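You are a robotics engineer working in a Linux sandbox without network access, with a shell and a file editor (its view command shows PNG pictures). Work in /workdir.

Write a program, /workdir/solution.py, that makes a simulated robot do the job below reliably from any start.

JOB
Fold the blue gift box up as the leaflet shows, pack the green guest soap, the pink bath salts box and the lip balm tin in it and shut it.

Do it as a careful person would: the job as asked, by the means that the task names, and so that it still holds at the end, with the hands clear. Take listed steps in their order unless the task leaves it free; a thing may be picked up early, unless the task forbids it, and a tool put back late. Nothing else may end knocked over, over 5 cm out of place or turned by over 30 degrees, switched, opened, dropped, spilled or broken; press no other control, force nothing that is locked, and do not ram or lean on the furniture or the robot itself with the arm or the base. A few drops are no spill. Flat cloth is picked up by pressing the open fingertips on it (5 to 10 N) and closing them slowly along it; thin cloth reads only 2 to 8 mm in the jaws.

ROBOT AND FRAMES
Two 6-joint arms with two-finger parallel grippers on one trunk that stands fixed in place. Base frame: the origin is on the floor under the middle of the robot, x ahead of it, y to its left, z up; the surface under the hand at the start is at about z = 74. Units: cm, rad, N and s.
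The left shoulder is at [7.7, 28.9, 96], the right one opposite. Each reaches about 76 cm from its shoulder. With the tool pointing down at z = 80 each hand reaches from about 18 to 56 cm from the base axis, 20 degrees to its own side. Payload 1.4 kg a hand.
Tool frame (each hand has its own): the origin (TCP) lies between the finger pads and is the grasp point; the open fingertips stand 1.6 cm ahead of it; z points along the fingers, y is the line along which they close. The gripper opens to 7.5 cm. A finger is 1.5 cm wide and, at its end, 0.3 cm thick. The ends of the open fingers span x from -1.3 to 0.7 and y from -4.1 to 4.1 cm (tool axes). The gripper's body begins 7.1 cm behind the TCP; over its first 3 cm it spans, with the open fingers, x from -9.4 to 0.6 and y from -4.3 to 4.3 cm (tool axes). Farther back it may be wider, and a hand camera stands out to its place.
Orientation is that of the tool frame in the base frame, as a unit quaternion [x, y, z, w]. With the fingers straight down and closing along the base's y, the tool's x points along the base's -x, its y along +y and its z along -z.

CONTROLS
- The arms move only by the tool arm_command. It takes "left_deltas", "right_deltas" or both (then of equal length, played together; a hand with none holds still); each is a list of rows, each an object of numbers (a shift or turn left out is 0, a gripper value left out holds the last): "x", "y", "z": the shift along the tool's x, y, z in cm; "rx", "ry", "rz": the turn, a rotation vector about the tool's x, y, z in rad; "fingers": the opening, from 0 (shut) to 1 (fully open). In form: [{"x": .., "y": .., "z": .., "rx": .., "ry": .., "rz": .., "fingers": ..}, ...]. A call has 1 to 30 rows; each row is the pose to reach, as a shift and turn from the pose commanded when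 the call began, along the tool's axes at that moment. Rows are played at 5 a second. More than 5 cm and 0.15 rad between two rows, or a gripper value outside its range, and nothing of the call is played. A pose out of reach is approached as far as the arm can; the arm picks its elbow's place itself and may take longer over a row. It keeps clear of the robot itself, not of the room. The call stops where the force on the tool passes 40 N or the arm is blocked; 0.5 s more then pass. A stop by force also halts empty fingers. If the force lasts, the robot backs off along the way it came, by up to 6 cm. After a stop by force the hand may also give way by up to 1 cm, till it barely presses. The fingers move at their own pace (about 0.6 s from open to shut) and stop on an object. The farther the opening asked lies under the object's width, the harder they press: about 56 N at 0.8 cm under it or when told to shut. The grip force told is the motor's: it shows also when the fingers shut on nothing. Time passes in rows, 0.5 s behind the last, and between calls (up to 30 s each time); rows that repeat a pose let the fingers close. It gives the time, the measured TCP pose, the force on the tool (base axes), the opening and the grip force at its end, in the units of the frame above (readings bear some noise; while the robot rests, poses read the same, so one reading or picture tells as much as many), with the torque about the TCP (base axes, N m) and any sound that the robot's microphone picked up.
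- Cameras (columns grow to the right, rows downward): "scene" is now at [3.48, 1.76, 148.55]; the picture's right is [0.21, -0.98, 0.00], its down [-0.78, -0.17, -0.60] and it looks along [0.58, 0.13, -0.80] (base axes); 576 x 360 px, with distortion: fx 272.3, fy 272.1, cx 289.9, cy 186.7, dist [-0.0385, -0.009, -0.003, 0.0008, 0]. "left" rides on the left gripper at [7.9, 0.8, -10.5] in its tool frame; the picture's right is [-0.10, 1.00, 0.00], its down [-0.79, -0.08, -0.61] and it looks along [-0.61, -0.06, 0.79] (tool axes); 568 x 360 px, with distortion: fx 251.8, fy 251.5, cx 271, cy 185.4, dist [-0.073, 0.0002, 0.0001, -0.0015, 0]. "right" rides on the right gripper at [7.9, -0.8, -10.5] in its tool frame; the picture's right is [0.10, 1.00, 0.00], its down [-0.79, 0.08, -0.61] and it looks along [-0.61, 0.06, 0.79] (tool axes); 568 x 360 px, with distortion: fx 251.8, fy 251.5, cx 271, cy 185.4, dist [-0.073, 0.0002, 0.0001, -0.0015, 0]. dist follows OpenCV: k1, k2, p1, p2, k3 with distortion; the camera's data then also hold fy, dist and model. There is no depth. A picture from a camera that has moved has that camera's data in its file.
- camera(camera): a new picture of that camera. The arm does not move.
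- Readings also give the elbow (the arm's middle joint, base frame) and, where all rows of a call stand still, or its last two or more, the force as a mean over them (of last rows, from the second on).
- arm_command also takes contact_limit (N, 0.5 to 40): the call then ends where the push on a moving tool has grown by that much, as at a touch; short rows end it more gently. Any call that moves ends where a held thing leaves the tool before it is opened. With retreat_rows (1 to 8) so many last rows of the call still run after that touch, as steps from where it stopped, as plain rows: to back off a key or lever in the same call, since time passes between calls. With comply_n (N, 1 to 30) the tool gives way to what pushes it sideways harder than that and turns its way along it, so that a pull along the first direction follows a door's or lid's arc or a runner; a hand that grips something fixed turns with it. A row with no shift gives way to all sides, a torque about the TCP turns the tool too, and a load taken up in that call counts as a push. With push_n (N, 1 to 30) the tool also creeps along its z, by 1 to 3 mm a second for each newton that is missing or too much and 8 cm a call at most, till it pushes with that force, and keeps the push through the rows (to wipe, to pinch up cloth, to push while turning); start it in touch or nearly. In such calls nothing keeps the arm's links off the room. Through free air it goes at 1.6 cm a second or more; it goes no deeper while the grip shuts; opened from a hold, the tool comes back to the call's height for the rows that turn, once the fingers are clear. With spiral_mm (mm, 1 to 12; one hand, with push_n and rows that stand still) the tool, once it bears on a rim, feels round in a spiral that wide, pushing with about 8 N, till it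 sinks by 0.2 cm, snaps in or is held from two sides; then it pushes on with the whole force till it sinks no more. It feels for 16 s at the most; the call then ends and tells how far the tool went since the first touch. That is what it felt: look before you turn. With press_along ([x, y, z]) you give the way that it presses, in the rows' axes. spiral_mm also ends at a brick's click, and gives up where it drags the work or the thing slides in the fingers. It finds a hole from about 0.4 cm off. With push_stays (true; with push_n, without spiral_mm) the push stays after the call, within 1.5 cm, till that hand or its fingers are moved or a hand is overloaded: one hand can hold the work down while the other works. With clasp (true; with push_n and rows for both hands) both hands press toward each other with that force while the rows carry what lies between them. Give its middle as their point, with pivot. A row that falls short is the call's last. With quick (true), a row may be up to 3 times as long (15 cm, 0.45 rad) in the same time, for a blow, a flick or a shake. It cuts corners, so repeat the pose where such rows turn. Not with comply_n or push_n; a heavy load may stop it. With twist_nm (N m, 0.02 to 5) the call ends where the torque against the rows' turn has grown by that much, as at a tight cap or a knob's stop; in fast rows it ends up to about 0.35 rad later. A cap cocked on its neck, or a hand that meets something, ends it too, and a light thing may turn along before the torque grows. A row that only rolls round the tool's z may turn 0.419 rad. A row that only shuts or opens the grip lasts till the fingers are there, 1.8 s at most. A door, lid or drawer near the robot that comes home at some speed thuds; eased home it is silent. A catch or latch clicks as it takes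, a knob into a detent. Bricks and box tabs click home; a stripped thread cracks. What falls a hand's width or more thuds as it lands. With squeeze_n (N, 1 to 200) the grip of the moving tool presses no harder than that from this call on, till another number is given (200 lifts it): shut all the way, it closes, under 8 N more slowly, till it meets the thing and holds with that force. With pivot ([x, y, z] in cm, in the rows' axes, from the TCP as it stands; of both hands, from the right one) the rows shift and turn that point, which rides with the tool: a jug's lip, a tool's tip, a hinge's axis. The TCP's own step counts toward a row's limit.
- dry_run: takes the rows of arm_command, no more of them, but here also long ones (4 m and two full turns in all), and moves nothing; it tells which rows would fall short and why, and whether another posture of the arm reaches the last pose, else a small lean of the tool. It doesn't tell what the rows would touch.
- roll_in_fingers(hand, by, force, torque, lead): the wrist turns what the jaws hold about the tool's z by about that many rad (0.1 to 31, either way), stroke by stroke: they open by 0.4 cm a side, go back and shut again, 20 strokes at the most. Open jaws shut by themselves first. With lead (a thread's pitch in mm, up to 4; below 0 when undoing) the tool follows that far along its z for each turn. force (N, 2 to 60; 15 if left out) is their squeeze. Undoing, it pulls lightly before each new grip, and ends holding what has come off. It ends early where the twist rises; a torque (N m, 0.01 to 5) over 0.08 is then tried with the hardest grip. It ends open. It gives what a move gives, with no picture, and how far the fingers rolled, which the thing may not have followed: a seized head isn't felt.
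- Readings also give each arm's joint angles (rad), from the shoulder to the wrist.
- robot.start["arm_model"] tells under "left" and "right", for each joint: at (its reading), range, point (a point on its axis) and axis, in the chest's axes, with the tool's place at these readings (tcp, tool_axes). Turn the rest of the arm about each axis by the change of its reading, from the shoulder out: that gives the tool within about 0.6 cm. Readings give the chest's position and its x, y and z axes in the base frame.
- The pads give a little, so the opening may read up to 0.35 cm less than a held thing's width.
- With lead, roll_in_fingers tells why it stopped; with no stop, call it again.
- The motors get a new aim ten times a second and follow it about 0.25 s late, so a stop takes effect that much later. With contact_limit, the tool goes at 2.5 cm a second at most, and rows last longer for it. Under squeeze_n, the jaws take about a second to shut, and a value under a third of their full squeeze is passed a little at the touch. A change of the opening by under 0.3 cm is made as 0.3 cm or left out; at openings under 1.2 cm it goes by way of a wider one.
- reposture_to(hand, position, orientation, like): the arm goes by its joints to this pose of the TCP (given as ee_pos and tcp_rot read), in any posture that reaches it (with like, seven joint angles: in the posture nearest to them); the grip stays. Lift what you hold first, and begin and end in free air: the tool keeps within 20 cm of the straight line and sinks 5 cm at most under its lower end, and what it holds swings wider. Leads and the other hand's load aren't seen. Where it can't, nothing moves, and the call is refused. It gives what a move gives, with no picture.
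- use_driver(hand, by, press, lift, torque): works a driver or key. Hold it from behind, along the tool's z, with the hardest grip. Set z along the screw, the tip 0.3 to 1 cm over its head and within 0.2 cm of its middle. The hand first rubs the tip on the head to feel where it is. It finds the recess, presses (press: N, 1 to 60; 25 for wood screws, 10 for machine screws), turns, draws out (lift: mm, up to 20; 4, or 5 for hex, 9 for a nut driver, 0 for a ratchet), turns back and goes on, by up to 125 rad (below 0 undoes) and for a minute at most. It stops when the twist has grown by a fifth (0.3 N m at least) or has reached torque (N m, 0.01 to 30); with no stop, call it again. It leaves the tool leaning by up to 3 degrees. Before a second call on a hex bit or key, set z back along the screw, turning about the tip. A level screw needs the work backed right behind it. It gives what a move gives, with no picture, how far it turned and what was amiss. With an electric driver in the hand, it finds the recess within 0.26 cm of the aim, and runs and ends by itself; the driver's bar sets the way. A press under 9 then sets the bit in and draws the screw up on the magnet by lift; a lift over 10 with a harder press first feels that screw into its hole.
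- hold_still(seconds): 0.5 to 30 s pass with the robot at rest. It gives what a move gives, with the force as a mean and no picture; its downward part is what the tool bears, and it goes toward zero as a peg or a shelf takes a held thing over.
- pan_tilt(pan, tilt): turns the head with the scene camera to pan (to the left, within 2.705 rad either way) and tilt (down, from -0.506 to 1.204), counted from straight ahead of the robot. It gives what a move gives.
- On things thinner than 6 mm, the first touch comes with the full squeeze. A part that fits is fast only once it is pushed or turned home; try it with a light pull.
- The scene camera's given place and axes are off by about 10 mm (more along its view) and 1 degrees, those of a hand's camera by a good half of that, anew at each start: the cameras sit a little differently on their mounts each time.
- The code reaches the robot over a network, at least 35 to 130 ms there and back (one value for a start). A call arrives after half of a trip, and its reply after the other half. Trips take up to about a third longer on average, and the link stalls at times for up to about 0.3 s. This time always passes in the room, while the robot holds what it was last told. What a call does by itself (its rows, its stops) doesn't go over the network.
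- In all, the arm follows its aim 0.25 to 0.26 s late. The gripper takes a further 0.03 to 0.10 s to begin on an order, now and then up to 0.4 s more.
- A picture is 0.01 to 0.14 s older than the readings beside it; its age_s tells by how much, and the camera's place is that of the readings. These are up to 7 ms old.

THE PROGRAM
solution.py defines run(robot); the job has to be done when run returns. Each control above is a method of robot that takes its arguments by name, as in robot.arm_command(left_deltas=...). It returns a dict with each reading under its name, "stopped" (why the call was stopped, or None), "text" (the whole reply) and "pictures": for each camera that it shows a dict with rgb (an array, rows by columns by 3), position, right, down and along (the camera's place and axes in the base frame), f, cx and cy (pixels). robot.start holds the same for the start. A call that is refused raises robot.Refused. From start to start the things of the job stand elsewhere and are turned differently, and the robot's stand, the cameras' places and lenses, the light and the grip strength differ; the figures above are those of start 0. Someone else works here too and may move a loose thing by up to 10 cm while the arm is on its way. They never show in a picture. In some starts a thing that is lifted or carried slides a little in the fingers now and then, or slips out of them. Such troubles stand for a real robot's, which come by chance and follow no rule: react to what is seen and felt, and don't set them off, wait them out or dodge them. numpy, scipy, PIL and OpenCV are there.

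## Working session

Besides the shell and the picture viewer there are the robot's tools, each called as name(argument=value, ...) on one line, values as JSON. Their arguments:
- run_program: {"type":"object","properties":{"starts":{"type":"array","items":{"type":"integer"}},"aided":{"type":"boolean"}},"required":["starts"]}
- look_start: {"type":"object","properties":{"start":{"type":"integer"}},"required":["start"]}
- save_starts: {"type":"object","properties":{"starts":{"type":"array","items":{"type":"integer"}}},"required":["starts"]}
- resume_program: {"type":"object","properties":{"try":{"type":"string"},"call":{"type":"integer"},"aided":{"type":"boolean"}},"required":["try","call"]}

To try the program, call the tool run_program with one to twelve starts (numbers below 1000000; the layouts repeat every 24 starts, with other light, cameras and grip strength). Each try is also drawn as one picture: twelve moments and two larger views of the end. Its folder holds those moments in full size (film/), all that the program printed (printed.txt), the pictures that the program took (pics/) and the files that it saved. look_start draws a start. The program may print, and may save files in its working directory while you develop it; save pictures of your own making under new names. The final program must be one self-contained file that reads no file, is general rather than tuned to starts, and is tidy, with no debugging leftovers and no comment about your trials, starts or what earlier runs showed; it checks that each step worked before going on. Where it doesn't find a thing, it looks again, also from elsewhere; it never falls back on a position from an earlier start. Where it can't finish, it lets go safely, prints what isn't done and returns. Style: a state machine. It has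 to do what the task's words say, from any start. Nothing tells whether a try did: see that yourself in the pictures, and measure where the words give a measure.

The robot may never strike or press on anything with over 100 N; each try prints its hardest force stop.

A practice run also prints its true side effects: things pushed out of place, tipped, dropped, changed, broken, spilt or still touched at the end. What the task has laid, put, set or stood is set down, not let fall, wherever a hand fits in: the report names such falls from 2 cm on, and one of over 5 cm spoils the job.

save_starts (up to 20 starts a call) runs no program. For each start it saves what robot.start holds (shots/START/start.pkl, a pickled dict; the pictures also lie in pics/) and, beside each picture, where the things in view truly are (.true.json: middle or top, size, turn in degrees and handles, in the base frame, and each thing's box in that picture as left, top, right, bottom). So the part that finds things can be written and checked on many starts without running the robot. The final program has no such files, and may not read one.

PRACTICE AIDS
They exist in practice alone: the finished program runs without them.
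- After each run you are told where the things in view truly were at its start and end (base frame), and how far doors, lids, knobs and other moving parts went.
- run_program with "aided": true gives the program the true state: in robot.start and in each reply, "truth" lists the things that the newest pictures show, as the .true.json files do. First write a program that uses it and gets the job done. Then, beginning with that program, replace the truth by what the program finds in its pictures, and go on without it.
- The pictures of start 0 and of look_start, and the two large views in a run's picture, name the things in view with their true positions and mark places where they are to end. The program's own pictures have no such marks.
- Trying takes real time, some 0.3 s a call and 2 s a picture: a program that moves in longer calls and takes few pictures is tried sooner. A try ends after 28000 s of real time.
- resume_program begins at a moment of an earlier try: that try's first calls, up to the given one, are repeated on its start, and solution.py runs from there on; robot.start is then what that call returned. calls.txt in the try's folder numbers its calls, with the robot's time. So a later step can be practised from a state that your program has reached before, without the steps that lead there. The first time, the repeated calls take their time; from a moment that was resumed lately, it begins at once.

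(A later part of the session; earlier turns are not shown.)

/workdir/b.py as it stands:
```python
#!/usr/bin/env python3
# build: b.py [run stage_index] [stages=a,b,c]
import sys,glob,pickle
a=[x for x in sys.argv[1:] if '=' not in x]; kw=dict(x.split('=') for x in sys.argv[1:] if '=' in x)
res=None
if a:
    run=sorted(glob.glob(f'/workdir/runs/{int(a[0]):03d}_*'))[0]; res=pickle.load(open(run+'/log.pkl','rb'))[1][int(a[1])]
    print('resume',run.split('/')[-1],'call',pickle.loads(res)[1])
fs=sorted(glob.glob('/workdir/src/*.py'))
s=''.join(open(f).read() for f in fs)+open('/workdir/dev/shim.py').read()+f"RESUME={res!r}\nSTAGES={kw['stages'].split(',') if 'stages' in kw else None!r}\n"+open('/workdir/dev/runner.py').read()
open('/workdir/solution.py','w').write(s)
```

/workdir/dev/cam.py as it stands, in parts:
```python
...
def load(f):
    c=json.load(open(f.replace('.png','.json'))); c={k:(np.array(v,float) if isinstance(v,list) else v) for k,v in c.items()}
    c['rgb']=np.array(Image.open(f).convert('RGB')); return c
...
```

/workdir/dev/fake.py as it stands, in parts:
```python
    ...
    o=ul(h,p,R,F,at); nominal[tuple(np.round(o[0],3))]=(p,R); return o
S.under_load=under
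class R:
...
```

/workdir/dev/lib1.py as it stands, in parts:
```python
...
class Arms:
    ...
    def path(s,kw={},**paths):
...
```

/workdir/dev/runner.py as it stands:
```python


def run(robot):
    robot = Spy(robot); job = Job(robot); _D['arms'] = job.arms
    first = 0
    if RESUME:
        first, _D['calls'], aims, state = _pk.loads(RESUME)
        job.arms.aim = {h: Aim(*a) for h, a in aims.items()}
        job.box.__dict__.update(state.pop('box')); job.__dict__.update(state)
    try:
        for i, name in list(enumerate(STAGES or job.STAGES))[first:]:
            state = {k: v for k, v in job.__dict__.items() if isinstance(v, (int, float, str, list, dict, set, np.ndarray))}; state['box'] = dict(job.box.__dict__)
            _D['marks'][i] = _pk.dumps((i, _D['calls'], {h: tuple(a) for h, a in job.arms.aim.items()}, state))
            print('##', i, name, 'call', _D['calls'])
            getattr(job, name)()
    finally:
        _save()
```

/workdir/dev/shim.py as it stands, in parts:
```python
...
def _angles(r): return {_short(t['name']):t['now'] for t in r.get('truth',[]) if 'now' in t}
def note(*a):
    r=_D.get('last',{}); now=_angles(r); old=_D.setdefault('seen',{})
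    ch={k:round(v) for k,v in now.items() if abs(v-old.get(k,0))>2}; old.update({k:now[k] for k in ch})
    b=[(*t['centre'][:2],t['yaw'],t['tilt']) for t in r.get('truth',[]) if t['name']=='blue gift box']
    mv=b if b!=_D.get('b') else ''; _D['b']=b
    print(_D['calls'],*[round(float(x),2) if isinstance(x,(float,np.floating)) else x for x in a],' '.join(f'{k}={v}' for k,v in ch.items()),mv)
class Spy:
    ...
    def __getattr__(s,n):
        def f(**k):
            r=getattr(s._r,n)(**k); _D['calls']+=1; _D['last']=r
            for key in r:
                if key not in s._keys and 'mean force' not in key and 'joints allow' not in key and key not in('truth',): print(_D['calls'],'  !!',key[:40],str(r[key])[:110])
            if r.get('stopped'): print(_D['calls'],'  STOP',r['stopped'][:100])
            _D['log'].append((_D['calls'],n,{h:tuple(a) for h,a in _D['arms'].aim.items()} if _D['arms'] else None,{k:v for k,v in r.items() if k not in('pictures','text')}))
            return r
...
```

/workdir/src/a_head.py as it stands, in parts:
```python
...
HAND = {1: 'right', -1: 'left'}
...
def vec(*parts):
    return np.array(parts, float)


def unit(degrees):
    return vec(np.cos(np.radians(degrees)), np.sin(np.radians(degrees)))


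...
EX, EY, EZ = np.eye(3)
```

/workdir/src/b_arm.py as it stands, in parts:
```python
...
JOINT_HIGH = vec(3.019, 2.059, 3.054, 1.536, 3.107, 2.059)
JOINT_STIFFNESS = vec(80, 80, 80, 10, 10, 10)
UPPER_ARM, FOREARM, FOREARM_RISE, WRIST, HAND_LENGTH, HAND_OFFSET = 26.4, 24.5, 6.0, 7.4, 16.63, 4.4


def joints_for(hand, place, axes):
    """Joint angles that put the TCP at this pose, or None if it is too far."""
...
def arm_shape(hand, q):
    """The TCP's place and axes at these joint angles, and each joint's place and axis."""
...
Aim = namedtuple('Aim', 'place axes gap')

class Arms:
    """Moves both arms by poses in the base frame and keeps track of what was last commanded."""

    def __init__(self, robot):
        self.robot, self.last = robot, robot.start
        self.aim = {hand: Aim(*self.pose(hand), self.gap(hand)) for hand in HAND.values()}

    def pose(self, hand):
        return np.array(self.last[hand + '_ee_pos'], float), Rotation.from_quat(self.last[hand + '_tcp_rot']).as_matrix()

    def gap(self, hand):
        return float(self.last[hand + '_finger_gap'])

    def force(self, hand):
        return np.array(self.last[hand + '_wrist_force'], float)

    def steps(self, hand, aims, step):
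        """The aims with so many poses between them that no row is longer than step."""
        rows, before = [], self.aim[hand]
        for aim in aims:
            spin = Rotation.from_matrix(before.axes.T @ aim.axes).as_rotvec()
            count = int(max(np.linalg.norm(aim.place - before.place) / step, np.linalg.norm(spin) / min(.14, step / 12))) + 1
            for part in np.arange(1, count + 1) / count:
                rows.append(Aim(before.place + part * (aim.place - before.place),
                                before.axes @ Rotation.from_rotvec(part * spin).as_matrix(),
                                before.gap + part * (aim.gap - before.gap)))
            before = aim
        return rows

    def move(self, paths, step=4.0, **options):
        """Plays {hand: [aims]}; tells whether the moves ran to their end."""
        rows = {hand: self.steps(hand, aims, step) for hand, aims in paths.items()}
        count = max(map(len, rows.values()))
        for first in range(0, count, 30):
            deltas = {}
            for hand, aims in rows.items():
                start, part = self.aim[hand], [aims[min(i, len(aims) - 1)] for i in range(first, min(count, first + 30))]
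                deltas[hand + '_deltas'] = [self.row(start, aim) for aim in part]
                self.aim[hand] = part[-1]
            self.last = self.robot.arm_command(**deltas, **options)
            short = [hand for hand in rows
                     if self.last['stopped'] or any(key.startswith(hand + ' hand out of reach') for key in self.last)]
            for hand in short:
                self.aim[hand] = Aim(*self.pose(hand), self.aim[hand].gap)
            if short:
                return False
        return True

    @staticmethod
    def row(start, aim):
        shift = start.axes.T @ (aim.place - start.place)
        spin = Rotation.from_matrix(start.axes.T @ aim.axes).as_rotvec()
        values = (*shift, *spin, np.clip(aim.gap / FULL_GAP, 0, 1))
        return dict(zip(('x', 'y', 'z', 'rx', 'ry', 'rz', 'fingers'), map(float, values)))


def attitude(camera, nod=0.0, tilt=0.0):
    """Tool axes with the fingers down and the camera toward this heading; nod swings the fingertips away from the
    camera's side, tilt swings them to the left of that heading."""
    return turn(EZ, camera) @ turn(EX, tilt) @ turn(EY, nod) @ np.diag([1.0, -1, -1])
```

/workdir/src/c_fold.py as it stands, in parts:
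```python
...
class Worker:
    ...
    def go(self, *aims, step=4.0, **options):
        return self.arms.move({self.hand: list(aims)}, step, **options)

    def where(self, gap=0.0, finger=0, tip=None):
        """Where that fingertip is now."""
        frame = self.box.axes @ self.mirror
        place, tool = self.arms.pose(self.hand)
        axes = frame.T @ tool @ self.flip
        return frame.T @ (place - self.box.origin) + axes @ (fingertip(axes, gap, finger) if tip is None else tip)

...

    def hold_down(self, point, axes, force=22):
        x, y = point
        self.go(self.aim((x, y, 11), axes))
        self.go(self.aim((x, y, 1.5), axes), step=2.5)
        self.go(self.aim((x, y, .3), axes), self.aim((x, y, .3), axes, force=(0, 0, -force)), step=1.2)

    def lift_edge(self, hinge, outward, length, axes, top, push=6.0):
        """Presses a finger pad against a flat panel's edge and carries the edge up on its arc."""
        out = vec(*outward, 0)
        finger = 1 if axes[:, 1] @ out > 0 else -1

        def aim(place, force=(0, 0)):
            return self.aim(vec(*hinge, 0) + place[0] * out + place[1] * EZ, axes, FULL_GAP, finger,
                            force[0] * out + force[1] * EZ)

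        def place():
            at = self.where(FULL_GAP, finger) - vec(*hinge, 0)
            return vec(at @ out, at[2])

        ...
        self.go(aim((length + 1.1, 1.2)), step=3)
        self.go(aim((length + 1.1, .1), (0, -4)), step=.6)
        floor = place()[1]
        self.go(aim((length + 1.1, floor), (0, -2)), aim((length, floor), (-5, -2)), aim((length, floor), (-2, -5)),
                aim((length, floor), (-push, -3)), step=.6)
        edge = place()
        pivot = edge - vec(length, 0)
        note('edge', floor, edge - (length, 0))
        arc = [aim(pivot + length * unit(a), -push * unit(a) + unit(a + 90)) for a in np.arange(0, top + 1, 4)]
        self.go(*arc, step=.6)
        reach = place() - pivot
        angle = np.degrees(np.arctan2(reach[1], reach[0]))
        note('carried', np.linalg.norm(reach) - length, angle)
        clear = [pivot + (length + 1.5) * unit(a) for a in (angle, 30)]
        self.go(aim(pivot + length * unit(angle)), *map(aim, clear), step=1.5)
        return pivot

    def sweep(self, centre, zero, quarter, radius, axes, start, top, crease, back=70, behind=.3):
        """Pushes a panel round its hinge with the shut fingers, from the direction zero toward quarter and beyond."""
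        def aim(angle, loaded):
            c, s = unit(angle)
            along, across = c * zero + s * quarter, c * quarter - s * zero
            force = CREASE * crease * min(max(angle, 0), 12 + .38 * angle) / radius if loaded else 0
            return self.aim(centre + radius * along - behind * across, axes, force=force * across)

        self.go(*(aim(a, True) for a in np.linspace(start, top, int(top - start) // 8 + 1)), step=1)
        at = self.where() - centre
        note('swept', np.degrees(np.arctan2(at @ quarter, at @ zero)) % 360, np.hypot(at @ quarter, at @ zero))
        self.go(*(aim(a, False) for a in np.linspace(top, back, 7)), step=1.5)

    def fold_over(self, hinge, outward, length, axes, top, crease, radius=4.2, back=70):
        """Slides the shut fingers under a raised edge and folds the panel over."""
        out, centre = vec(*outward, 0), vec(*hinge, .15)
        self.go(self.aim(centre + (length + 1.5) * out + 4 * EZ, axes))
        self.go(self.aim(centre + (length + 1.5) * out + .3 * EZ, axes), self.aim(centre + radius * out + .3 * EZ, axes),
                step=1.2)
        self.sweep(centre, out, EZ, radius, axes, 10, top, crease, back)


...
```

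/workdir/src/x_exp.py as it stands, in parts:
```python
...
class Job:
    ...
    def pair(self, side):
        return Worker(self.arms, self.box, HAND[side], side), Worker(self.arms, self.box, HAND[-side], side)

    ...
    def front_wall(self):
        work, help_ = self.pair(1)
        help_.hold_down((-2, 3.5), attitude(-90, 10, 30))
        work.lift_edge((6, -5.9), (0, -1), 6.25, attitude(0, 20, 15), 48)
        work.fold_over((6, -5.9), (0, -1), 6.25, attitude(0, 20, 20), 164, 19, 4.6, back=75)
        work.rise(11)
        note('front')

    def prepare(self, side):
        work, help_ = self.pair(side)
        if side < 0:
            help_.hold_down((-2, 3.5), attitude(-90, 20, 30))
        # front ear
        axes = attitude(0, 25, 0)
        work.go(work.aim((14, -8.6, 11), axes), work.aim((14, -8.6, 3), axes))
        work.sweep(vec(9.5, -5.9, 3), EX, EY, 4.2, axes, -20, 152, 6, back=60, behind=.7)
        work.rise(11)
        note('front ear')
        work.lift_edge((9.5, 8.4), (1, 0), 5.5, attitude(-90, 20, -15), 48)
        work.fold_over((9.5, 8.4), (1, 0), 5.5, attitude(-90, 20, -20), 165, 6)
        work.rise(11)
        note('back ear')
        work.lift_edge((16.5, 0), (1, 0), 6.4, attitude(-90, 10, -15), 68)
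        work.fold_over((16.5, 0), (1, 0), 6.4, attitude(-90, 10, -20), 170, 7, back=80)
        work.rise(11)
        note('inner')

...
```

run_program(starts=[33,3], aided=true)

```text
start 33: the program crashed; ended at 27 s after 14 calls; force stops 0; side effects: none; picture: runs/017_start33/film.png
truly, at the start (base frame, cm): blue gift box middle [39.8, 12.2, 74.1], turned -88.0 degrees; green guest soap middle [39.4, -25.8, 75.4], turned 126.0 degrees; blue gift box inside top [40.2, 12.2, 74.3], turned -88.0 degrees; pink bath salts box middle [45.7, -21.2, 75.4], turned 126.0 degrees; lip balm tin middle [51.9, -16.6, 75.3], turned 126.0 degrees; wooden gift tray middle [45.7, -21.2, 74.5], turned 126.0 degrees; blue gift box right inner wall middle [40.6, -7.7, 74.1], turned to 0.0 degrees (shut 90.0, open 0.0); blue gift box right wall top middle [40.5, -4.3, 74.1], turned to 0.0 degrees (shut 90.0, open 0.0); blue gift box front wall middle [30.8, 11.8, 74.1], turned to 0.0 degrees (shut 90.0, open 0.0); blue gift box right front ear middle [31.4, -0.3, 74.1], turned to -0.0 degrees (shut 90.0, open 0.0); blue gift box right outer wall middle [40.3, -0.8, 74.1], turned to -0.0 degrees (shut 90.0, open 0.0); blue gift box left front ear middle [30.4, 23.9, 74.1], turned to -0.0 degrees (shut 90.0, open 0.0); blue gift box right back ear middle [49.2, 0.5, 74.1], turned to 0.0 degrees (shut 90.0, open 0.0); blue gift box left outer wall middle [39.2, 25.2, 74.1], turned to -0.0 degrees (shut 90.0, open 0.0); blue gift box back wall middle [48.8, 12.6, 74.1], turned to -0.0 degrees (shut 90.0, open 0.0); blue gift box left wall top middle [39.1, 28.7, 74.1], turned to 0.0 degrees (shut 90.0, open 0.0)
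truly, at the end (base frame, cm): blue gift box middle [39.8, 12.2, 74.1], turned -88.0 degrees; green guest soap middle [39.4, -25.8, 75.4], turned 126.0 degrees; blue gift box inside top [40.2, 12.2, 74.3], turned -88.0 degrees; pink bath salts box middle [45.7, -21.2, 75.4], turned 126.0 degrees; lip balm tin middle [51.9, -16.6, 75.3], turned 126.0 degrees; blue gift box right back ear middle [49.2, 0.5, 74.1], turned to 0.0 degrees (shut 90.0, open 0.0); blue gift box right wall top middle [40.5, -4.3, 74.1], turned to 0.0 degrees (shut 90.0, open 0.0); blue gift box right inner wall middle [40.6, -7.7, 74.1], turned to 0.0 degrees (shut 90.0, open 0.0); blue gift box right outer wall middle [40.3, -0.8, 74.1], turned to -0.0 degrees (shut 90.0, open 0.0); blue gift box right lid wing middle [58.3, 1.9, 74.1], turned to 0.0 degrees (shut 90.0, open 0.0); blue gift box right front ear middle [31.4, -0.3, 74.1], turned to -0.0 degrees (shut 90.0, open 0.0); wooden gift tray middle [45.7, -21.2, 74.5], turned 126.0 degrees; blue gift box back wall middle [48.8, 12.6, 74.1], turned to -0.0 degrees (shut 90.0, open 0.0); blue gift box lid middle [57.7, 13.0, 74.1], turned to -0.0 degrees (shut 90.0, open 0.0); blue gift box front wall middle [30.8, 11.8, 74.1], turned to 0.0 degrees (shut 90.0, open 0.0); blue gift box tuck flap middle [66.2, 13.3, 74.1], turned to -0.0 degrees (shut 90.0, open 0.0)
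truly, parts that move: blue gift box right inner wall turns from 90 (shut) to 0 (open) degrees: 0 at the start, 0 to 0 on the way, 0 at the end; blue gift box right wall top turns from 90 (shut) to 0 (open) degrees: 0 at the start, 0 to 0 on the way, 0 at the end; blue gift box front wall turns from 90 (shut) to 0 (open) degrees: 0 at the start, 0 to 0 on the way, 0 at the end; blue gift box right front ear turns from 90 (shut) to 0 (open) degrees: -0 at the start, -0 to -0 on the way, -0 at the end; blue gift box right outer wall turns from 90 (shut) to 0 (open) degrees: -0 at the start, -0 to -0 on the way, -0 at the end; blue gift box left front ear turns from 90 (shut) to 0 (open) degrees: -0 at the start, -0 to -0 on the way, -0 at the end; blue gift box right back ear turns from 90 (shut) to 0 (open) degrees: 0 at the start, 0 to 0 on the way, 0 at the end; blue gift box left outer wall turns from 90 (shut) to 0 (open) degrees: -0 at the start, -0 to -0 on the way, -0 at the end
(28, 14, 86) 0.3 r band [4 7 7 7 6 7] bias [ 2 -1  1  0  2  2] l band [3 4 3 3 3 2] bias [ 1 -1 -2 -2 -1  0]
(28, 14, 86) 1.5 r band [ 0  5  3  1  0 -1] bias [ 0 -1 -1 -2 -1  0] l band [3 4 4 3 0 4] bias [-3  1  3  5 -3  2]
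(42, 18, 86) 0.3 r band [4 7 5 4 7 2] bias [ 0 -1  1  2  1  0] l band [2 8 6 4 3 1] bias [ 0 -2 -1 -2 -1 -1]
(42, 18, 86) 1.5 r band [3 9 8 5 3 1] bias [0 0 2 1 1 2] l band [3 5 3 2 1 1] bias [ 0  2  4  3 -3 -1]
(48, -12, 86) 0.3 r band [2 6 1 1 3 4] bias [-73  79 136  61 -19 -72] l band [ 2 15 40 17  5  3] bias [-2 20 39 24  1  3]
Traceback (most recent call last):
  File "solution.py", line 180, in run
    for h in q0: E[h].append((q0[h]-joints_for(h,*A.pose(h)))*1000*vec(1,1,-1,1,1,1))
                              ~~~~~^~~~~~~~~~~~~~~~~~~~~~~~~
TypeError: unsupported operand type(s) for -: 'float' and 'NoneType'

start 3: the program ran to its end; ended at 29 s after 15 calls; force stops 0; side effects: none; picture: runs/017_start3/film.png
truly, at the start (base frame, cm): blue gift box middle [35.9, 9.7, 74.1], turned -116.0 degrees; green guest soap middle [28.0, -21.8, 75.4], turned 62.0 degrees; blue gift box inside top [36.2, 9.5, 74.3], turned -116.0 degrees; pink bath salts box middle [34.9, -25.5, 75.4], turned 62.0 degrees; lip balm tin middle [41.8, -29.2, 75.3], turned 62.0 degrees; blue gift box right front ear middle [22.5, 2.8, 74.1], turned to -0.0 degrees (shut 90.0, open 0.0); blue gift box front wall middle [27.8, 13.7, 74.1], turned to 0.0 degrees (shut 90.0, open 0.0); blue gift box right outer wall middle [30.1, -2.0, 74.1], turned to -0.0 degrees (shut 90.0, open 0.0); blue gift box right wall top middle [28.5, -5.1, 74.1], turned to 0.0 degrees (shut 90.0, open 0.0); blue gift box right inner wall middle [27.0, -8.2, 74.1], turned to 0.0 degrees (shut 90.0, open 0.0); blue gift box right back ear middle [38.4, -5.1, 74.1], turned to 0.0 degrees (shut 90.0, open 0.0); blue gift box back wall middle [44.0, 5.6, 74.1], turned to -0.0 degrees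 (shut 90.0, open 0.0); blue gift box left front ear middle [33.3, 24.5, 74.1], turned to -0.0 degrees (shut 90.0, open 0.0); blue gift box left outer wall middle [41.7, 21.3, 74.1], turned to -0.0 degrees (shut 90.0, open 0.0); wooden gift tray middle [34.9, -25.5, 74.5], turned 62.0 degrees; blue gift box right lid wing middle [47.1, -8.2, 74.1], turned to 0.0 degrees (shut 90.0, open 0.0)
truly, at the end (base frame, cm): blue gift box middle [35.9, 9.7, 74.1], turned -116.0 degrees; green guest soap middle [28.0, -21.8, 75.4], turned 62.0 degrees; blue gift box inside top [36.2, 9.5, 74.3], turned -116.0 degrees; pink bath salts box middle [34.9, -25.5, 75.4], turned 62.0 degrees; lip balm tin middle [41.8, -29.2, 75.3], turned 62.0 degrees; blue gift box right lid wing middle [47.1, -8.2, 74.1], turned to 0.0 degrees (shut 90.0, open 0.0); blue gift box right back ear middle [38.4, -5.1, 74.1], turned to 0.0 degrees (shut 90.0, open 0.0); blue gift box lid middle [51.9, 1.7, 74.1], turned to -0.0 degrees (shut 90.0, open 0.0); blue gift box back wall middle [44.0, 5.6, 74.1], turned to -0.0 degrees (shut 90.0, open 0.0); blue gift box tuck flap middle [59.6, -2.1, 74.1], turned to -0.0 degrees (shut 90.0, open 0.0); blue gift box right outer wall middle [30.1, -2.0, 74.1], turned to -0.0 degrees (shut 90.0, open 0.0); blue gift box right wall top middle [28.5, -5.1, 74.1], turned to 0.0 degrees (shut 90.0, open 0.0); blue gift box left lid wing middle [56.9, 11.5, 74.1], turned to 0.0 degrees (shut 90.0, open 0.0); blue gift box right inner wall middle [27.0, -8.2, 74.1], turned to 0.0 degrees (shut 90.0, open 0.0); blue gift box left back ear middle [49.2, 16.6, 74.1], turned to 0.0 degrees (shut 90.0, open 0.0); wooden gift tray middle [34.9, -25.5, 74.5], turned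 62.0 degrees
truly, parts that move: blue gift box right front ear turns from 90 (shut) to 0 (open) degrees: -0 at the start, -0 to -0 on the way, -0 at the end; blue gift box front wall turns from 90 (shut) to 0 (open) degrees: 0 at the start, 0 to 0 on the way, 0 at the end; blue gift box right outer wall turns from 90 (shut) to 0 (open) degrees: -0 at the start, -0 to -0 on the way, -0 at the end; blue gift box right wall top turns from 90 (shut) to 0 (open) degrees: 0 at the start, 0 to 0 on the way, 0 at the end; blue gift box right inner wall turns from 90 (shut) to 0 (open) degrees: 0 at the start, 0 to 0 on the way, 0 at the end; blue gift box right back ear turns from 90 (shut) to 0 (open) degrees: 0 at the start, 0 to 0 on the way, 0 at the end; blue gift box back wall turns from 90 (shut) to 0 (open) degrees: -0 at the start, -0 to -0 on the way, -0 at the end; blue gift box left front ear turns from 90 (shut) to 0 (open) degrees: -0 at the start, -0 to -0 on the way, -0 at the end
(28, 14, 86) 0.3 r band [3 3 2 2 4 8] bias [ 1  0  2  2 -1  2] l band [2 7 5 3 4 5] bias [3 0 4 5 4 4]
(28, 14, 86) 1.5 r band [ 2  3  0 -2  4  2] bias [-1 -4 -2 -1  0 -1] l band [3 3 4 5 2 3] bias [-2 -1  1 -1 -5 -4]
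(42, 18, 86) 0.3 r band [2 9 8 7 5 3] bias [ 1 -1  0 -3  1 -1] l band [4 7 4 4 4 5] bias [1 0 1 0 2 1]
(42, 18, 86) 1.5 r band [3 7 4 4 2 5] bias [-1 -6 -6 -1 -1 -3] l band [1 8 7 4 0 3] bias [-1 -2 -3 -4 -3 -2]
(48, -12, 86) 0.3 r band [2 3 1 1 3 1] bias [-74  82 140  64 -19 -72] l band [ 2 18 33 19  4  5] bias [  2  60 112  60   0   1]
(48, -12, 86) 1.5 r band [3 6 2 3 5 5] bias [-72  81 137  61 -16 -67] l band [ 3 22 29 16  4  3] bias [ 0 36 42 25 -5  2]
```

```bash
cd /workdir; dev/tr.py 16 25 45 right; python3 - <<'E'
import sys,glob,pickle; sys.path.insert(0,'/workdir/dev'); sys.path.insert(0,'/workdir')
import numpy as np, solution as S
from scipy.spatial.transform import Rotation as Rot
np.set_printoptions(precision=1,suppress=True,linewidth=200)
L,_=pickle.load(open('runs/016_start9/log.pkl','rb'))
h='right'
for n,name,aim,r in L:
    if n in(26,27,28,29,37,38,39):
        qc=S.joints_for(h,*aim[h][:2]); qm=S.joints_for(h,np.array(r[h+'_ee_pos']),Rot.from_quat(r[h+'_tcp_rot']).as_matrix()); print(n,qm,(qc-qm)*S.JOINT_STIFFNESS*10,r[h+'_wrist_force'],r[h+'_ft_torque'],aim[h][0]-r[h+'_ee_pos'])
E
```

```text
25 r [12.5   8.52  2.86] g7.49 F[-0. -1.  1.]  (40.0, 12.2, -86.0, 0) 
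26 r [13.09  7.52  0.92] g7.49 F[ 0. -2.  4.]  (40.0, 12.2, -86.0, 0) 
27 r [11.44  7.87  1.06] g7.49 F[ 7. -2.  3.]  (40.0, 12.2, -86.0, 0) 
28 r [10.61  7.9   3.91] g7.49 F[6. 0. 2.]  (40.0, 12.2, -86.0, 0) {'Rbe': 32.4}
29 r [12.11  8.3   4.15] g7.49 F[-2.  3. -2.]  (40.0, 12.2, -86.0, 0) {'Rbe': 11.1}
30 r [16.86  8.09  3.79] g0.0 F[-2.  2. -1.]  (40.0, 12.2, -86.0, 0) 
31 r [15.3   8.2   0.39] g0.0 F[ 3. -1. -0.]  (40.0, 12.2, -86.0, 0) {'Rbe': 7.3}
32 r [5.96 8.36 1.45] g0.0 F[-0.  0.  2.]  (40.0, 12.2, -86.0, 0) {'Rbe': 162.9}
33 r [11.53  8.15  3.63] g0.0 F[-1.  0. -0.]  (40.0, 12.2, -86.0, 0) {'Rbe': 84.1}
34 r [11.47  8.18  9.13] g0.0 F[-0. -2. -0.]  (40.0, 12.2, -86.0, 0) 
35 r [20.41 -0.44 11.05] g7.49 F[-0.  2.  0.]  (40.0, 12.2, -86.0, 0) 
36 r [20.47 -0.31  2.77] g7.49 F[ 0.  1. -1.]  (40.0, 12.2, -86.0, 0) 
37 r [20.8  -0.96  0.9 ] g7.49 F[ 1. -0.  5.]  (40.0, 12.2, -86.0, 0) 
38 r [19.27 -0.61  1.03] g7.49 F[5. 0. 4.]  (40.0, 12.2, -86.0, 0) 
39 r [17.   -0.61  5.85] g7.49 F[ 4. -1.  3.]  (40.0, 12.2, -86.0, 0) {'Rin': 27.7, 'Rtop': 24.0}
40 r [19.47 -0.29  5.27] g7.49 F[-1.  2. -0.]  (40.0, 12.2, -86.0, 0) {'Rin': 8.9, 'Rtop': 6.8}
41 r [24.65 -0.73  3.83] g0.0 F[-2.  1. -0.]  (40.0, 12.2, -86.0, 0) 
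42 r [22.93 -0.71  0.06] g0.0 F[ 6. -1.  0.]  (40.0, 12.2, -86.0, 0) {'Rin': 5.8, 'Rtop': 3.5}
43 r [13.45 -0.18  0.85] g0.0 F[ 3. -0.  2.]  (40.0, 12.2, -86.0, 0) {'Rin': 154.2, 'Rtop': 19.3}
44 r [17.54 -0.46  4.02] g0.0 F[-2.  2. -1.]  (40.0, 12.2, -86.0, 0) {'Rin': 81.1, 'Rtop': 9.0}
45 r [17.46 -0.71  9.27] g0.0 F[-0.  1. -2.]  (40.0, 12.2, -86.0, 0) {'Rin': 79.3}
26 [0.5 0.9 1.4 0.4 1.5 0.6] [-0.6 18.   9.1 -0.5  0.3 -0.1] [-1.7, -0.4, 4.1] [-0.18, -0.01, -0.04] [-0.6 -0.5 -1.4]
27 [0.6 0.9 1.3 0.4 1.5 0.6] [22.6  7.2  3.2 -8.2 -8.3  2.9] [-1.2, -6.6, 3.5] [-0.22, 0.01, 0.0] [-0.5  3.2  0.4]
28 [0.6 0.9 1.2 0.6 1.6 0.6] [27.1  0.2 -2.5 -6.1 -8.   3.7] [0.8, -5.9, 2.3] [-0.24, -0.03, 0.05] [-0.8  3.5  0.8]
29 [0.6 0.9 1.3 0.5 1.5 0.6] [  0.5 -12.7  12.9  -1.2  -0.4  -0.5] [2.5, 2.5, -1.8] [-0.02, 0.02, -0.01] [-0.1  0.1  0.4]
37 [0.4 0.7 1.8 0.4 1.4 0.4] [ 1.9 14.7  0.9 -0.8  0.2 -0.2] [-0.1, -1.3, 5.2] [-0.22, -0.01, -0.02] [-0.2 -0.1 -0.7]
38 [0.5 0.7 1.8 0.4 1.4 0.5] [22.5  6.1 -2.8 -7.4 -8.2  2.9] [0.8, -5.2, 4.1] [-0.32, 0.01, -0.01] [0.1 3.  0.5]
39 [0.5 0.6 1.6 0.6 1.5 0.5] [21.8  9.  -5.7 -5.2 -8.   3.4] [-0.7, -4.5, 3.3] [-0.22, -0.01, 0.04] [-0.4  2.8  0.2]
```

```bash
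cd /workdir; python3 - <<'E'
import re
p='src/b_arm.py'; s=open(p).read()
s=s.replace("JOINT_STIFFNESS = vec(80, 80, 80, 10, 10, 10)\n","JOINT_STIFFNESS = vec(80, 80, 80, 10, 10, 10)\nJOINT_DRAG = vec(3, 7, 5, 4, 4, 4) / 1000  # rad that friction keeps a joint behind its command\n")
a=s.index("class Arms:"); b=s.index("    def pose(self")
s=s[:a]+'''class Arms:
    """Moves both arms by poses in the base frame and keeps track of what was last commanded."""

    def __init__(self, robot):
        self.robot, self.last = robot, robot.start
        self.aim = {hand: Aim(*self.pose(hand), self.gap(hand)) for hand in HAND.values()}
        self.sent = dict(self.aim)
        self.lead = {hand: np.zeros(6) for hand in HAND.values()}

'''+s[b:]
s=s.replace('''                start, part = self.aim[hand], [aims[min(i, len(aims) - 1)] for i in range(first, min(count, first + 30))]
                deltas[hand + '_deltas'] = [self.row(start, aim) for aim in part]
                self.aim[hand] = part[-1]
''','''                part = [self.ahead(hand, aims[min(i, len(aims) - 1)]) for i in range(first, min(count, first + 30))]
                deltas[hand + '_deltas'] = [self.row(self.sent[hand], aim) for aim in part]
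                self.sent[hand] = part[-1]
''')
s=s.replace("self.aim[hand] = Aim(*self.pose(hand), self.aim[hand].gap)","self.aim[hand] = self.sent[hand] = Aim(*self.pose(hand), self.aim[hand].gap)")
s=s.replace("min(.14, step / 12)","min(.125, step / 12)")
s=s.replace('''    @staticmethod
    def row''','''    def ahead(self, hand, aim):
        """Takes the aim as the next one and gives the pose to send: each joint a little ahead, against its friction."""
        before, q = joints_for(hand, *self.aim[hand][:2]), joints_for(hand, *aim[:2])
        self.aim[hand] = aim
        if before is None or q is None:
            return aim
        self.lead[hand] = np.clip(self.lead[hand] + 1.5 * (q - before), -JOINT_DRAG, JOINT_DRAG)
        return Aim(*arm_shape(hand, q + self.lead[hand])[:2], aim.gap)

    @staticmethod
    def row''')
open(p,'w').write(s)

p='src/c_fold.py'; s=open(p).read()
s=s.replace("axes, force=22)","axes, force=30)")
a=s.index("        arc = [aim(pivot"); b=s.index("        clear = [pivot")
s=s[:a]+'''        angle = led = 0
        for _ in range(3):
            arc = np.arange(led, led + top - angle + 8, 3)
            self.go(*(aim(pivot + length * unit(a), -push * unit(.8 * a) + unit(a + 90)) for a in arc), step=.7)
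            reach, led = place() - pivot, arc[-1]
            angle = np.degrees(np.arctan2(reach[1], reach[0]))
            note('carried', np.linalg.norm(reach) - length, angle)
            if angle > top - 4:
                break
'''+s[b:]
s=s.replace("top, push=6.0","top, push=5.0")
s=s.replace("def sweep(self, centre, zero, quarter, radius, axes, start, top, crease, back=70, behind=.3):","def sweep(self, centre, zero, quarter, radius, axes, start, top, crease, back=70, behind=.3, first_radius=None):")
s=s.replace("            return self.aim(centre + radius * along - behind","            far = np.interp(angle, (start, 50), (first_radius or radius, radius))\n            return self.aim(centre + far * along - behind")
s=s.replace("""self.aim(centre + radius * out + .3 * EZ, axes),
                step=1.2)
        self.sweep(centre, out, EZ, radius, axes, 10, top, crease, back)""","""self.aim(centre + (length - .8) * out + .3 * EZ, axes),
                step=.8)
        self.sweep(centre, out, EZ, radius, axes, 8, top, crease, back, first_radius=length - 1)""")
open(p,'w').write(s)

p='src/x_exp.py'; s=open(p).read()
s=s.replace("help_.hold_down((-2, 3.5), attitude(-90, 10, 30))","help_.hold_down((-.5, 4), attitude(-90, 0, 30))")
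s=s.replace("work.lift_edge((6, -5.9), (0, -1), 6.25, attitude(0, 20, 15), 48)","work.lift_edge((3, -5.9), (0, -1), 6.25, attitude(0, 10, 15), 40)")
s=s.replace("work.fold_over((6, -5.9), (0, -1), 6.25, attitude(0, 20, 20)","work.fold_over((6.5, -5.9), (0, -1), 6.25, attitude(0, 25, 20)")
s=s.replace("-15), 48)","-15), 40)").replace("-15), 68)","-15), 58)")
open(p,'w').write(s)
p='dev/runner.py'; s=open(p).read()
s=s.replace("job.arms.aim = {h: Aim(*a) for h, a in aims.items()}","job.arms.aim = {h: Aim(*a[0]) for h, a in aims.items()}; job.arms.sent = {h: Aim(*a[1]) for h, a in aims.items()}")
s=s.replace("{h: tuple(a) for h, a in job.arms.aim.items()}","{h: (tuple(a), tuple(job.arms.sent[h])) for h, a in job.arms.aim.items()}")
open(p,'w').write(s)
p='dev/shim.py'; s=open(p).read()
s=s.replace("key not in('truth',)","key not in('truth','taken')")
open(p,'w').write(s)
p='dev/fake.py'; s=open(p).read()
s=s.replace("S.under_load=under","S.under_load=under; S.JOINT_DRAG*=0")
open(p,'w').write(s)
E
./b.py; python3 dev/fake.py 41 16
```

```text
## 0 look call 0
5 look; ## 1 front_wall call 5
   call 9 hands 1.2 upper j6
   call 10 hands 1.9 cam root-1
   call 11 hands 1.5 cam root-1
   call 12 hands 1.1 cam root-1
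12 edge;    call 13 hands 1.4 cam root-1
13 carried; 17 swept; 19 front; ## 2 right call 19
21 swept; 23 front ear; 27 edge; 28 carried; 32 swept; 34 back ear; 38 edge; 39 carried; 43 swept; 45 inner; ## 3 look call 45
50 look; 
```

run_program(starts=[9], aided=true)

```text
start 9: the program ran to its end; ended at 111 s after 50 calls; force stops 0; side effects: none; picture: runs/018_start9/film.png
truly, at the start (base frame, cm): blue gift box middle [39.8, 12.2, 74.1], turned -88.0 degrees; green guest soap middle [39.4, -25.8, 75.4], turned 126.0 degrees; blue gift box inside top [40.2, 12.2, 74.3], turned -88.0 degrees; pink bath salts box middle [45.7, -21.2, 75.4], turned 126.0 degrees; lip balm tin middle [51.9, -16.6, 75.3], turned 126.0 degrees; blue gift box front wall middle [30.8, 11.8, 74.1], turned to 0.0 degrees (shut 90.0, open 0.0); blue gift box right inner wall middle [40.6, -7.7, 74.1], turned to 0.0 degrees (shut 90.0, open 0.0); wooden gift tray middle [45.7, -21.2, 74.5], turned 126.0 degrees; blue gift box right front ear middle [31.4, -0.3, 74.1], turned to -0.0 degrees (shut 90.0, open 0.0); blue gift box left front ear middle [30.4, 23.9, 74.1], turned to -0.0 degrees (shut 90.0, open 0.0); blue gift box right wall top middle [40.5, -4.3, 74.1], turned to 0.0 degrees (shut 90.0, open 0.0); blue gift box right outer wall middle [40.3, -0.8, 74.1], turned to -0.0 degrees (shut 90.0, open 0.0); blue gift box left outer wall middle [39.2, 25.2, 74.1], turned to -0.0 degrees (shut 90.0, open 0.0); blue gift box back wall middle [48.8, 12.6, 74.1], turned to -0.0 degrees (shut 90.0, open 0.0); blue gift box left wall top middle [39.1, 28.7, 74.1], turned to 0.0 degrees (shut 90.0, open 0.0); blue gift box right back ear middle [49.2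, 0.5, 74.1], turned to 0.0 degrees (shut 90.0, open 0.0)
truly, at the end (base frame, cm): blue gift box middle [39.7, 12.2, 74.2], turned -88.0 degrees; green guest soap middle [39.4, -25.8, 75.4], turned 126.0 degrees; blue gift box inside top [40.1, 12.2, 74.3], turned -88.0 degrees; pink bath salts box middle [45.7, -21.2, 75.4], turned 126.0 degrees; lip balm tin middle [51.9, -16.6, 75.3], turned 126.0 degrees; blue gift box left inner wall middle [38.9, 32.1, 74.2], turned to -0.0 degrees (shut 90.0, open 0.0); blue gift box left front ear middle [30.3, 23.9, 74.2], turned to 0.0 degrees (shut 90.0, open 0.0); blue gift box left wall top middle [39.0, 28.7, 74.2], turned to -0.0 degrees (shut 90.0, open 0.0); blue gift box left outer wall middle [39.2, 25.2, 74.2], turned to 0.0 degrees (shut 90.0, open 0.0); wooden gift tray middle [45.7, -21.2, 74.5], turned 126.0 degrees; blue gift box left back ear middle [48.1, 24.7, 74.2], turned to 0.0 degrees (shut 90.0, open 0.0); blue gift box front wall middle [30.7, 11.8, 74.2], turned to -0.0 degrees (shut 90.0, open 0.0); blue gift box right inner wall middle [40.4, -4.2, 78.0], turned to 6.9 degrees (shut 90.0, open 0.0); blue gift box right wall top middle [40.4, -4.0, 74.5], turned to 79.9 degrees (shut 90.0, open 0.0); blue gift box right front ear middle [31.4, -0.3, 74.2], turned to 0.0 degrees (shut 90.0, open 0.0); blue gift box left lid wing middle [57.2, 24.0, 74.2], turned to 0.0 degrees (shut 90.0, open 0.0)
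truly, parts that move: blue gift box front wall turns from 90 (shut) to 0 (open) degrees: 0 at the start, 0 to 0 on the way, -0 at the end; blue gift box right inner wall turns from 90 (shut) to 0 (open) degrees: 0 at the start, 0 to 19.9 on the way, 6.9 at the end; blue gift box right front ear turns from 90 (shut) to 0 (open) degrees: -0 at the start, -0 to -0 on the way, 0 at the end; blue gift box left front ear turns from 90 (shut) to 0 (open) degrees: -0 at the start, -0 to -0 on the way, 0 at the end; blue gift box right wall top turns from 90 (shut) to 0 (open) degrees: 0 at the start, 0 to 156 on the way, 79.9 at the end; blue gift box right outer wall turns from 90 (shut) to 0 (open) degrees: -0 at the start, -0 to 0.4 on the way, 0.4 at the end; blue gift box left outer wall turns from 90 (shut) to 0 (open) degrees: -0 at the start, -0 to -0 on the way, 0 at the end; blue gift box back wall turns from 90 (shut) to 0 (open) degrees: -0 at the start, -0 to -0 on the way, 0 at the end
## 0 look call 0
5 look  [(39.8, 12.2, -88.0, 0)]
## 1 front_wall call 5
12 edge 0.08 [-0.67  0.18]  
13 carried -1.38 70.27  
14   !! right hand out of reach, approached as f row 2 (row 2: the arm would meet the other arm; short by 1.5 cm and 0.017 rad)
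17 swept 182.51 3.39  
19 front  
## 2 right call 19
21 swept 165.6 3.9  
23 front ear  
27 edge -0.21 [-0.11 -0.12]  
28 carried 0.06 39.16 Rbe=39 
32 swept 167.08 4.14 Rbe=167 
34 back ear Rbe=85 
38 edge -0.11 [-0.06 -0.05]  
39 carried 0.21 55.57 Rin=20 Rtop=36 
43 swept 169.82 3.79 Rin=16 Rtop=156 
45 inner Rin=7 Rtop=80 
## 3 look call 45
50 look  [(39.7, 12.2, -88.0, 0)]
```

```bash
cd /workdir; dev/tr.py 18 9 13 right; cat >> src/x_exp.py <<'E'

    def probe(self):
        work, help_ = self.pair(1)
        help_.hold_down((-.5, 4), attitude(-90, 0, 35))
        for X, nod in ((4, 0), (4, 15)):
            axes = attitude(0, nod, 15); f = -1 if axes[1, 1] > 0 else 1
            a = lambda y, z, fy=0, fz=0: work.aim((X, y, z), axes, 7.5, f, (0, fy, fz))
            work.go(a(-13.3, 6)); work.go(a(-13.3, 1), a(-13.3, .1, 0, -4), step=.6); note('down', work.where(7.5, f))
            self.robot.camera(camera='right')
            for fy, fz in ((3, -2), (5, -2), (2, -5), (5, -3)):
                work.go(a(-12.15, 0, fy, fz), step=.6); note(fy, fz, work.where(7.5, f), self.arms.force('right'))
            self.robot.camera(camera='right')
            work.go(a(-13.3, 0), a(-13.3, 3), step=1)
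E
./b.py 18 1 stages=look,probe
```

```text
9 r [ 2.29 -9.72 10.97] g7.49 F[ 2. -1. -0.]  (39.8, 12.2, -88.0, 0) 
10 r [ 2.61 -9.76  2.3 ] g7.49 F[ 1. -1. -1.]  (39.8, 12.2, -88.0, 0) 
11 r [  2.96 -10.11   1.08] g7.49 F[ 1. -1.  7.]  (39.8, 12.2, -88.0, 0) 
12 r [ 2.53 -7.9   1.32] g7.49 F[-0. -5.  0.]  (39.8, 12.2, -88.0, 0) 
13 r [ 2.51 -3.37  6.15] g7.49 F[ 0. -0. -0.]  (39.8, 12.2, -88.0, 0) 
resume 018_start9 call 5
```

resume_program(try="018_start9", call=5, aided=true)

```text
start 9: the program ran to its end; ended at 40 s after 21 calls; force stops 0; side effects: gift box is still touched; picture: runs/019_start9/film.png
truly, at the start (base frame, cm): blue gift box middle [39.8, 12.2, 74.1], turned -88.0 degrees; green guest soap middle [39.4, -25.8, 75.4], turned 126.0 degrees; blue gift box inside top [40.2, 12.2, 74.3], turned -88.0 degrees; pink bath salts box middle [45.7, -21.2, 75.4], turned 126.0 degrees; lip balm tin middle [51.9, -16.6, 75.3], turned 126.0 degrees; blue gift box front wall middle [30.8, 11.8, 74.1], turned to 0.0 degrees (shut 90.0, open 0.0); blue gift box right inner wall middle [40.6, -7.7, 74.1], turned to 0.0 degrees (shut 90.0, open 0.0); wooden gift tray middle [45.7, -21.2, 74.5], turned 126.0 degrees; blue gift box right front ear middle [31.4, -0.3, 74.1], turned to -0.0 degrees (shut 90.0, open 0.0); blue gift box left front ear middle [30.4, 23.9, 74.1], turned to -0.0 degrees (shut 90.0, open 0.0); blue gift box right wall top middle [40.5, -4.3, 74.1], turned to 0.0 degrees (shut 90.0, open 0.0); blue gift box right outer wall middle [40.3, -0.8, 74.1], turned to -0.0 degrees (shut 90.0, open 0.0); blue gift box left outer wall middle [39.2, 25.2, 74.1], turned to -0.0 degrees (shut 90.0, open 0.0); blue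 gift box back wall middle [48.8, 12.6, 74.1], turned to -0.0 degrees (shut 90.0, open 0.0); blue gift box left wall top middle [39.1, 28.7, 74.1], turned to 0.0 degrees (shut 90.0, open 0.0); blue gift box right back ear middle [49.2, 0.5, 74.1], turned to 0.0 degrees (shut 90.0, open 0.0)
truly, at the end (base frame, cm): blue gift box middle [39.8, 12.2, 74.1], turned -88.0 degrees; green guest soap middle [39.4, -25.8, 75.4], turned 126.0 degrees; blue gift box inside top [40.2, 12.2, 74.3], turned -88.0 degrees; pink bath salts box middle [45.7, -21.2, 75.4], turned 126.0 degrees; lip balm tin middle [51.9, -16.6, 75.3], turned 126.0 degrees; blue gift box back wall middle [48.8, 12.6, 74.1], turned to 0.0 degrees (shut 90.0, open 0.0); blue gift box front wall middle [30.8, 11.8, 74.2], turned to 0.0 degrees (shut 90.0, open 0.0); blue gift box right front ear middle [31.4, -0.3, 74.2], turned to 0.0 degrees (shut 90.0, open 0.0); blue gift box left back ear middle [48.2, 24.7, 74.2], turned to 0.0 degrees (shut 90.0, open 0.0); blue gift box left outer wall middle [39.2, 25.2, 74.1], turned to 0.0 degrees (shut 90.0, open 0.0); blue gift box lid middle [57.7, 13.0, 74.2], turned to -0.0 degrees (shut 90.0, open 0.0); blue gift box right back ear middle [49.2, 0.5, 74.2], turned to 0.0 degrees (shut 90.0, open 0.0); blue gift box right outer wall middle [40.3, -0.8, 74.1], turned to 0.0 degrees (shut 90.0, open 0.0); blue gift box left wall top middle [39.1, 28.7, 74.2], turned to -0.0 degrees (shut 90.0, open 0.0); blue gift box left front ear middle [30.4, 23.9, 74.2], turned to 0.0 degrees (shut 90.0, open 0.0); blue gift box left lid wing middle [57.3, 24.0, 74.2], turned to 0.0 degrees (shut 90.0, open 0.0)
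truly, parts that move: blue gift box front wall turns from 90 (shut) to 0 (open) degrees: 0 at the start, 0 to 0.2 on the way, 0 at the end; blue gift box right inner wall turns from 90 (shut) to 0 (open) degrees: 0 at the start, 0 to 0 on the way, 0 at the end; blue gift box right front ear turns from 90 (shut) to 0 (open) degrees: -0 at the start, -0 to -0 on the way, 0 at the end; blue gift box left front ear turns from 90 (shut) to 0 (open) degrees: -0 at the start, -0 to -0 on the way, 0 at the end; blue gift box right wall top turns from 90 (shut) to 0 (open) degrees: 0 at the start, 0 to 0 on the way, -0 at the end; blue gift box right outer wall turns from 90 (shut) to 0 (open) degrees: -0 at the start, -0 to -0 on the way, 0 at the end; blue gift box left outer wall turns from 90 (shut) to 0 (open) degrees: -0 at the start, -0 to -0 on the way, 0 at the end; blue gift box back wall turns from 90 (shut) to 0 (open) degrees: -0 at the start, -0 to -0 on the way, 0 at the end
## 1 probe call 5
10 down [  4.16 -13.67   0.19]  [(39.8, 12.2, -88.0, 0)]
12 3 -2 [  3.99 -11.67   0.26] [-2.9 -1.1  2.7]  
13 5 -2 [  3.99 -11.55   0.25] [-3.8 -0.4  2.6]  
14 2 -5 [  3.94 -11.81   0.19] [0.3 2.6 7.2]  
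15 5 -3 [  4.01 -11.56   0.29] [-2.8  1.3  2.2]  
19 down [  4.57 -13.73   0.03]  
21 3 -2 [  4.32 -11.62   0.04] [-3.2 -1.9  4.4]  
22 5 -2 [  4.29 -11.54   0.12] [-3.7 -0.5  0.5]  
23 2 -5 [  4.35 -11.69  -0.01] [-1.8 -1.9  6.8]  
24 5 -3 [  4.28 -11.53   0.1 ] [-4.   1.2  1.7]
```

```bash
cd /workdir; ./m.py 19 2 1.6 right crop=84,40,484,300
```

```text
4 (1280, 832)
```

View /tmp/m.png

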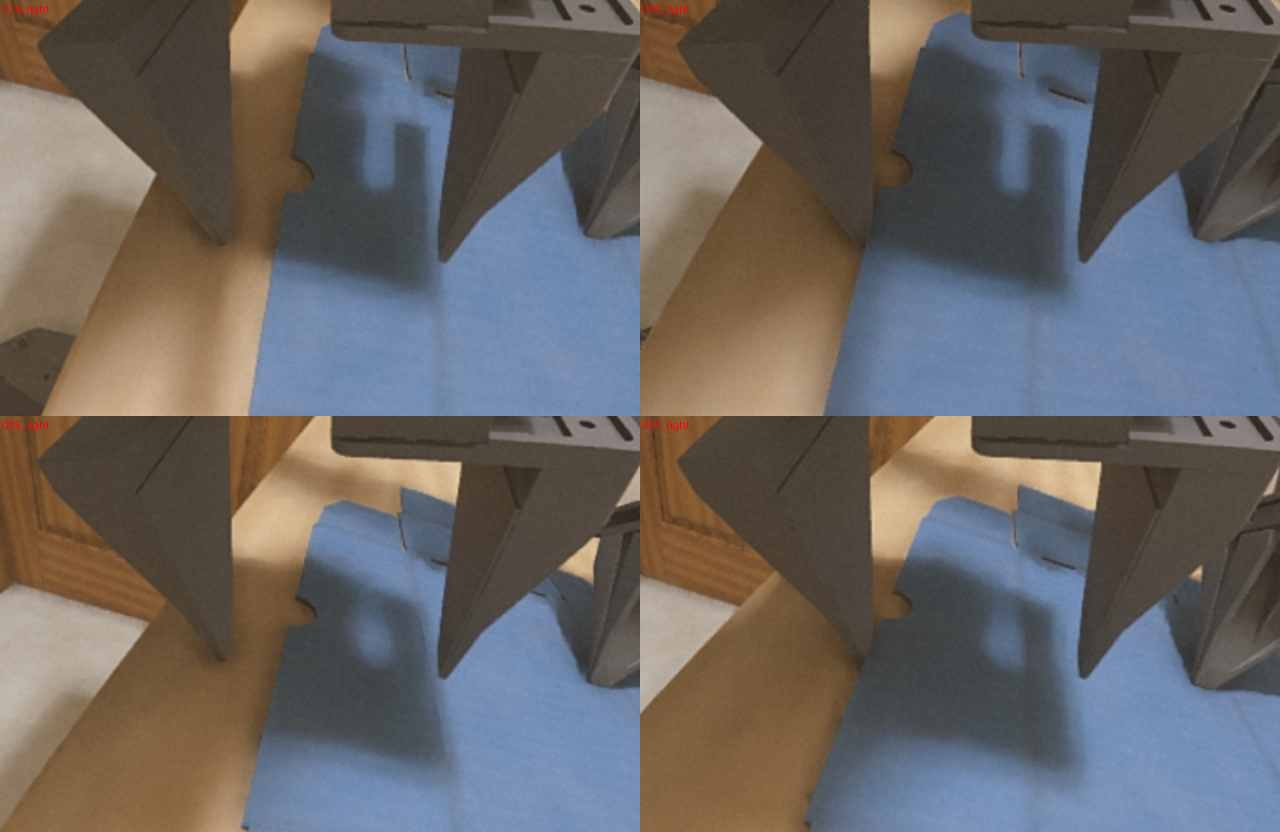

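```bash
cd /workdir; python3 - <<'E'
p='src/x_exp.py'; s=open(p).read()
s=s[:s.index("    def probe")]+'''    def probe(self):
        work, help_ = self.pair(1)
        help_.hold_down((-.5, 4), attitude(-90, 0, 35))
        for X, nod, tilt, N in ((4, 0, 15, 5), (4, 0, 15, 8), (4, 0, 5, 8), (4, 20, 8, 8)):
            axes = attitude(0, nod, tilt); f = -1 if axes[1, 1] > 0 else 1
            a = lambda y, z, fy=0, fz=0: work.aim((X, y, z), axes, 7.5, f, (0, fy, fz))
            work.go(a(-13.3, 4)); work.go(a(-13.3, 1), a(-13.3, .1, 0, -4), step=.6)
            work.go(a(-12, 0, 4, -2), a(-12, 0, 2, -5), a(-12, 0, N, -5), step=.6)
            out = []
            for z, fz in ((0, -3), (0, -1), (.2, 0), (.4, 1), (.7, 1), (1, 1.5), (1.5, 2)):
                work.go(a(-12, z, N, fz), step=.3); w = work.where(7.5, f); F = self.arms.force('right')
                out.append(f"{w[1]:.2f},{w[2]:.2f} F{-F[0]:.0f},{-F[2]:.0f} a{_angles(self.arms.last).get('front')}")
            note(nod, tilt, N, ' | '.join(out))
            work.go(a(-13.3, 2), a(-13.3, 3), step=1)
'''
open(p,'w').write(s)
E
./b.py 18 1 stages=look,probe
```

```text
resume 018_start9 call 5
```

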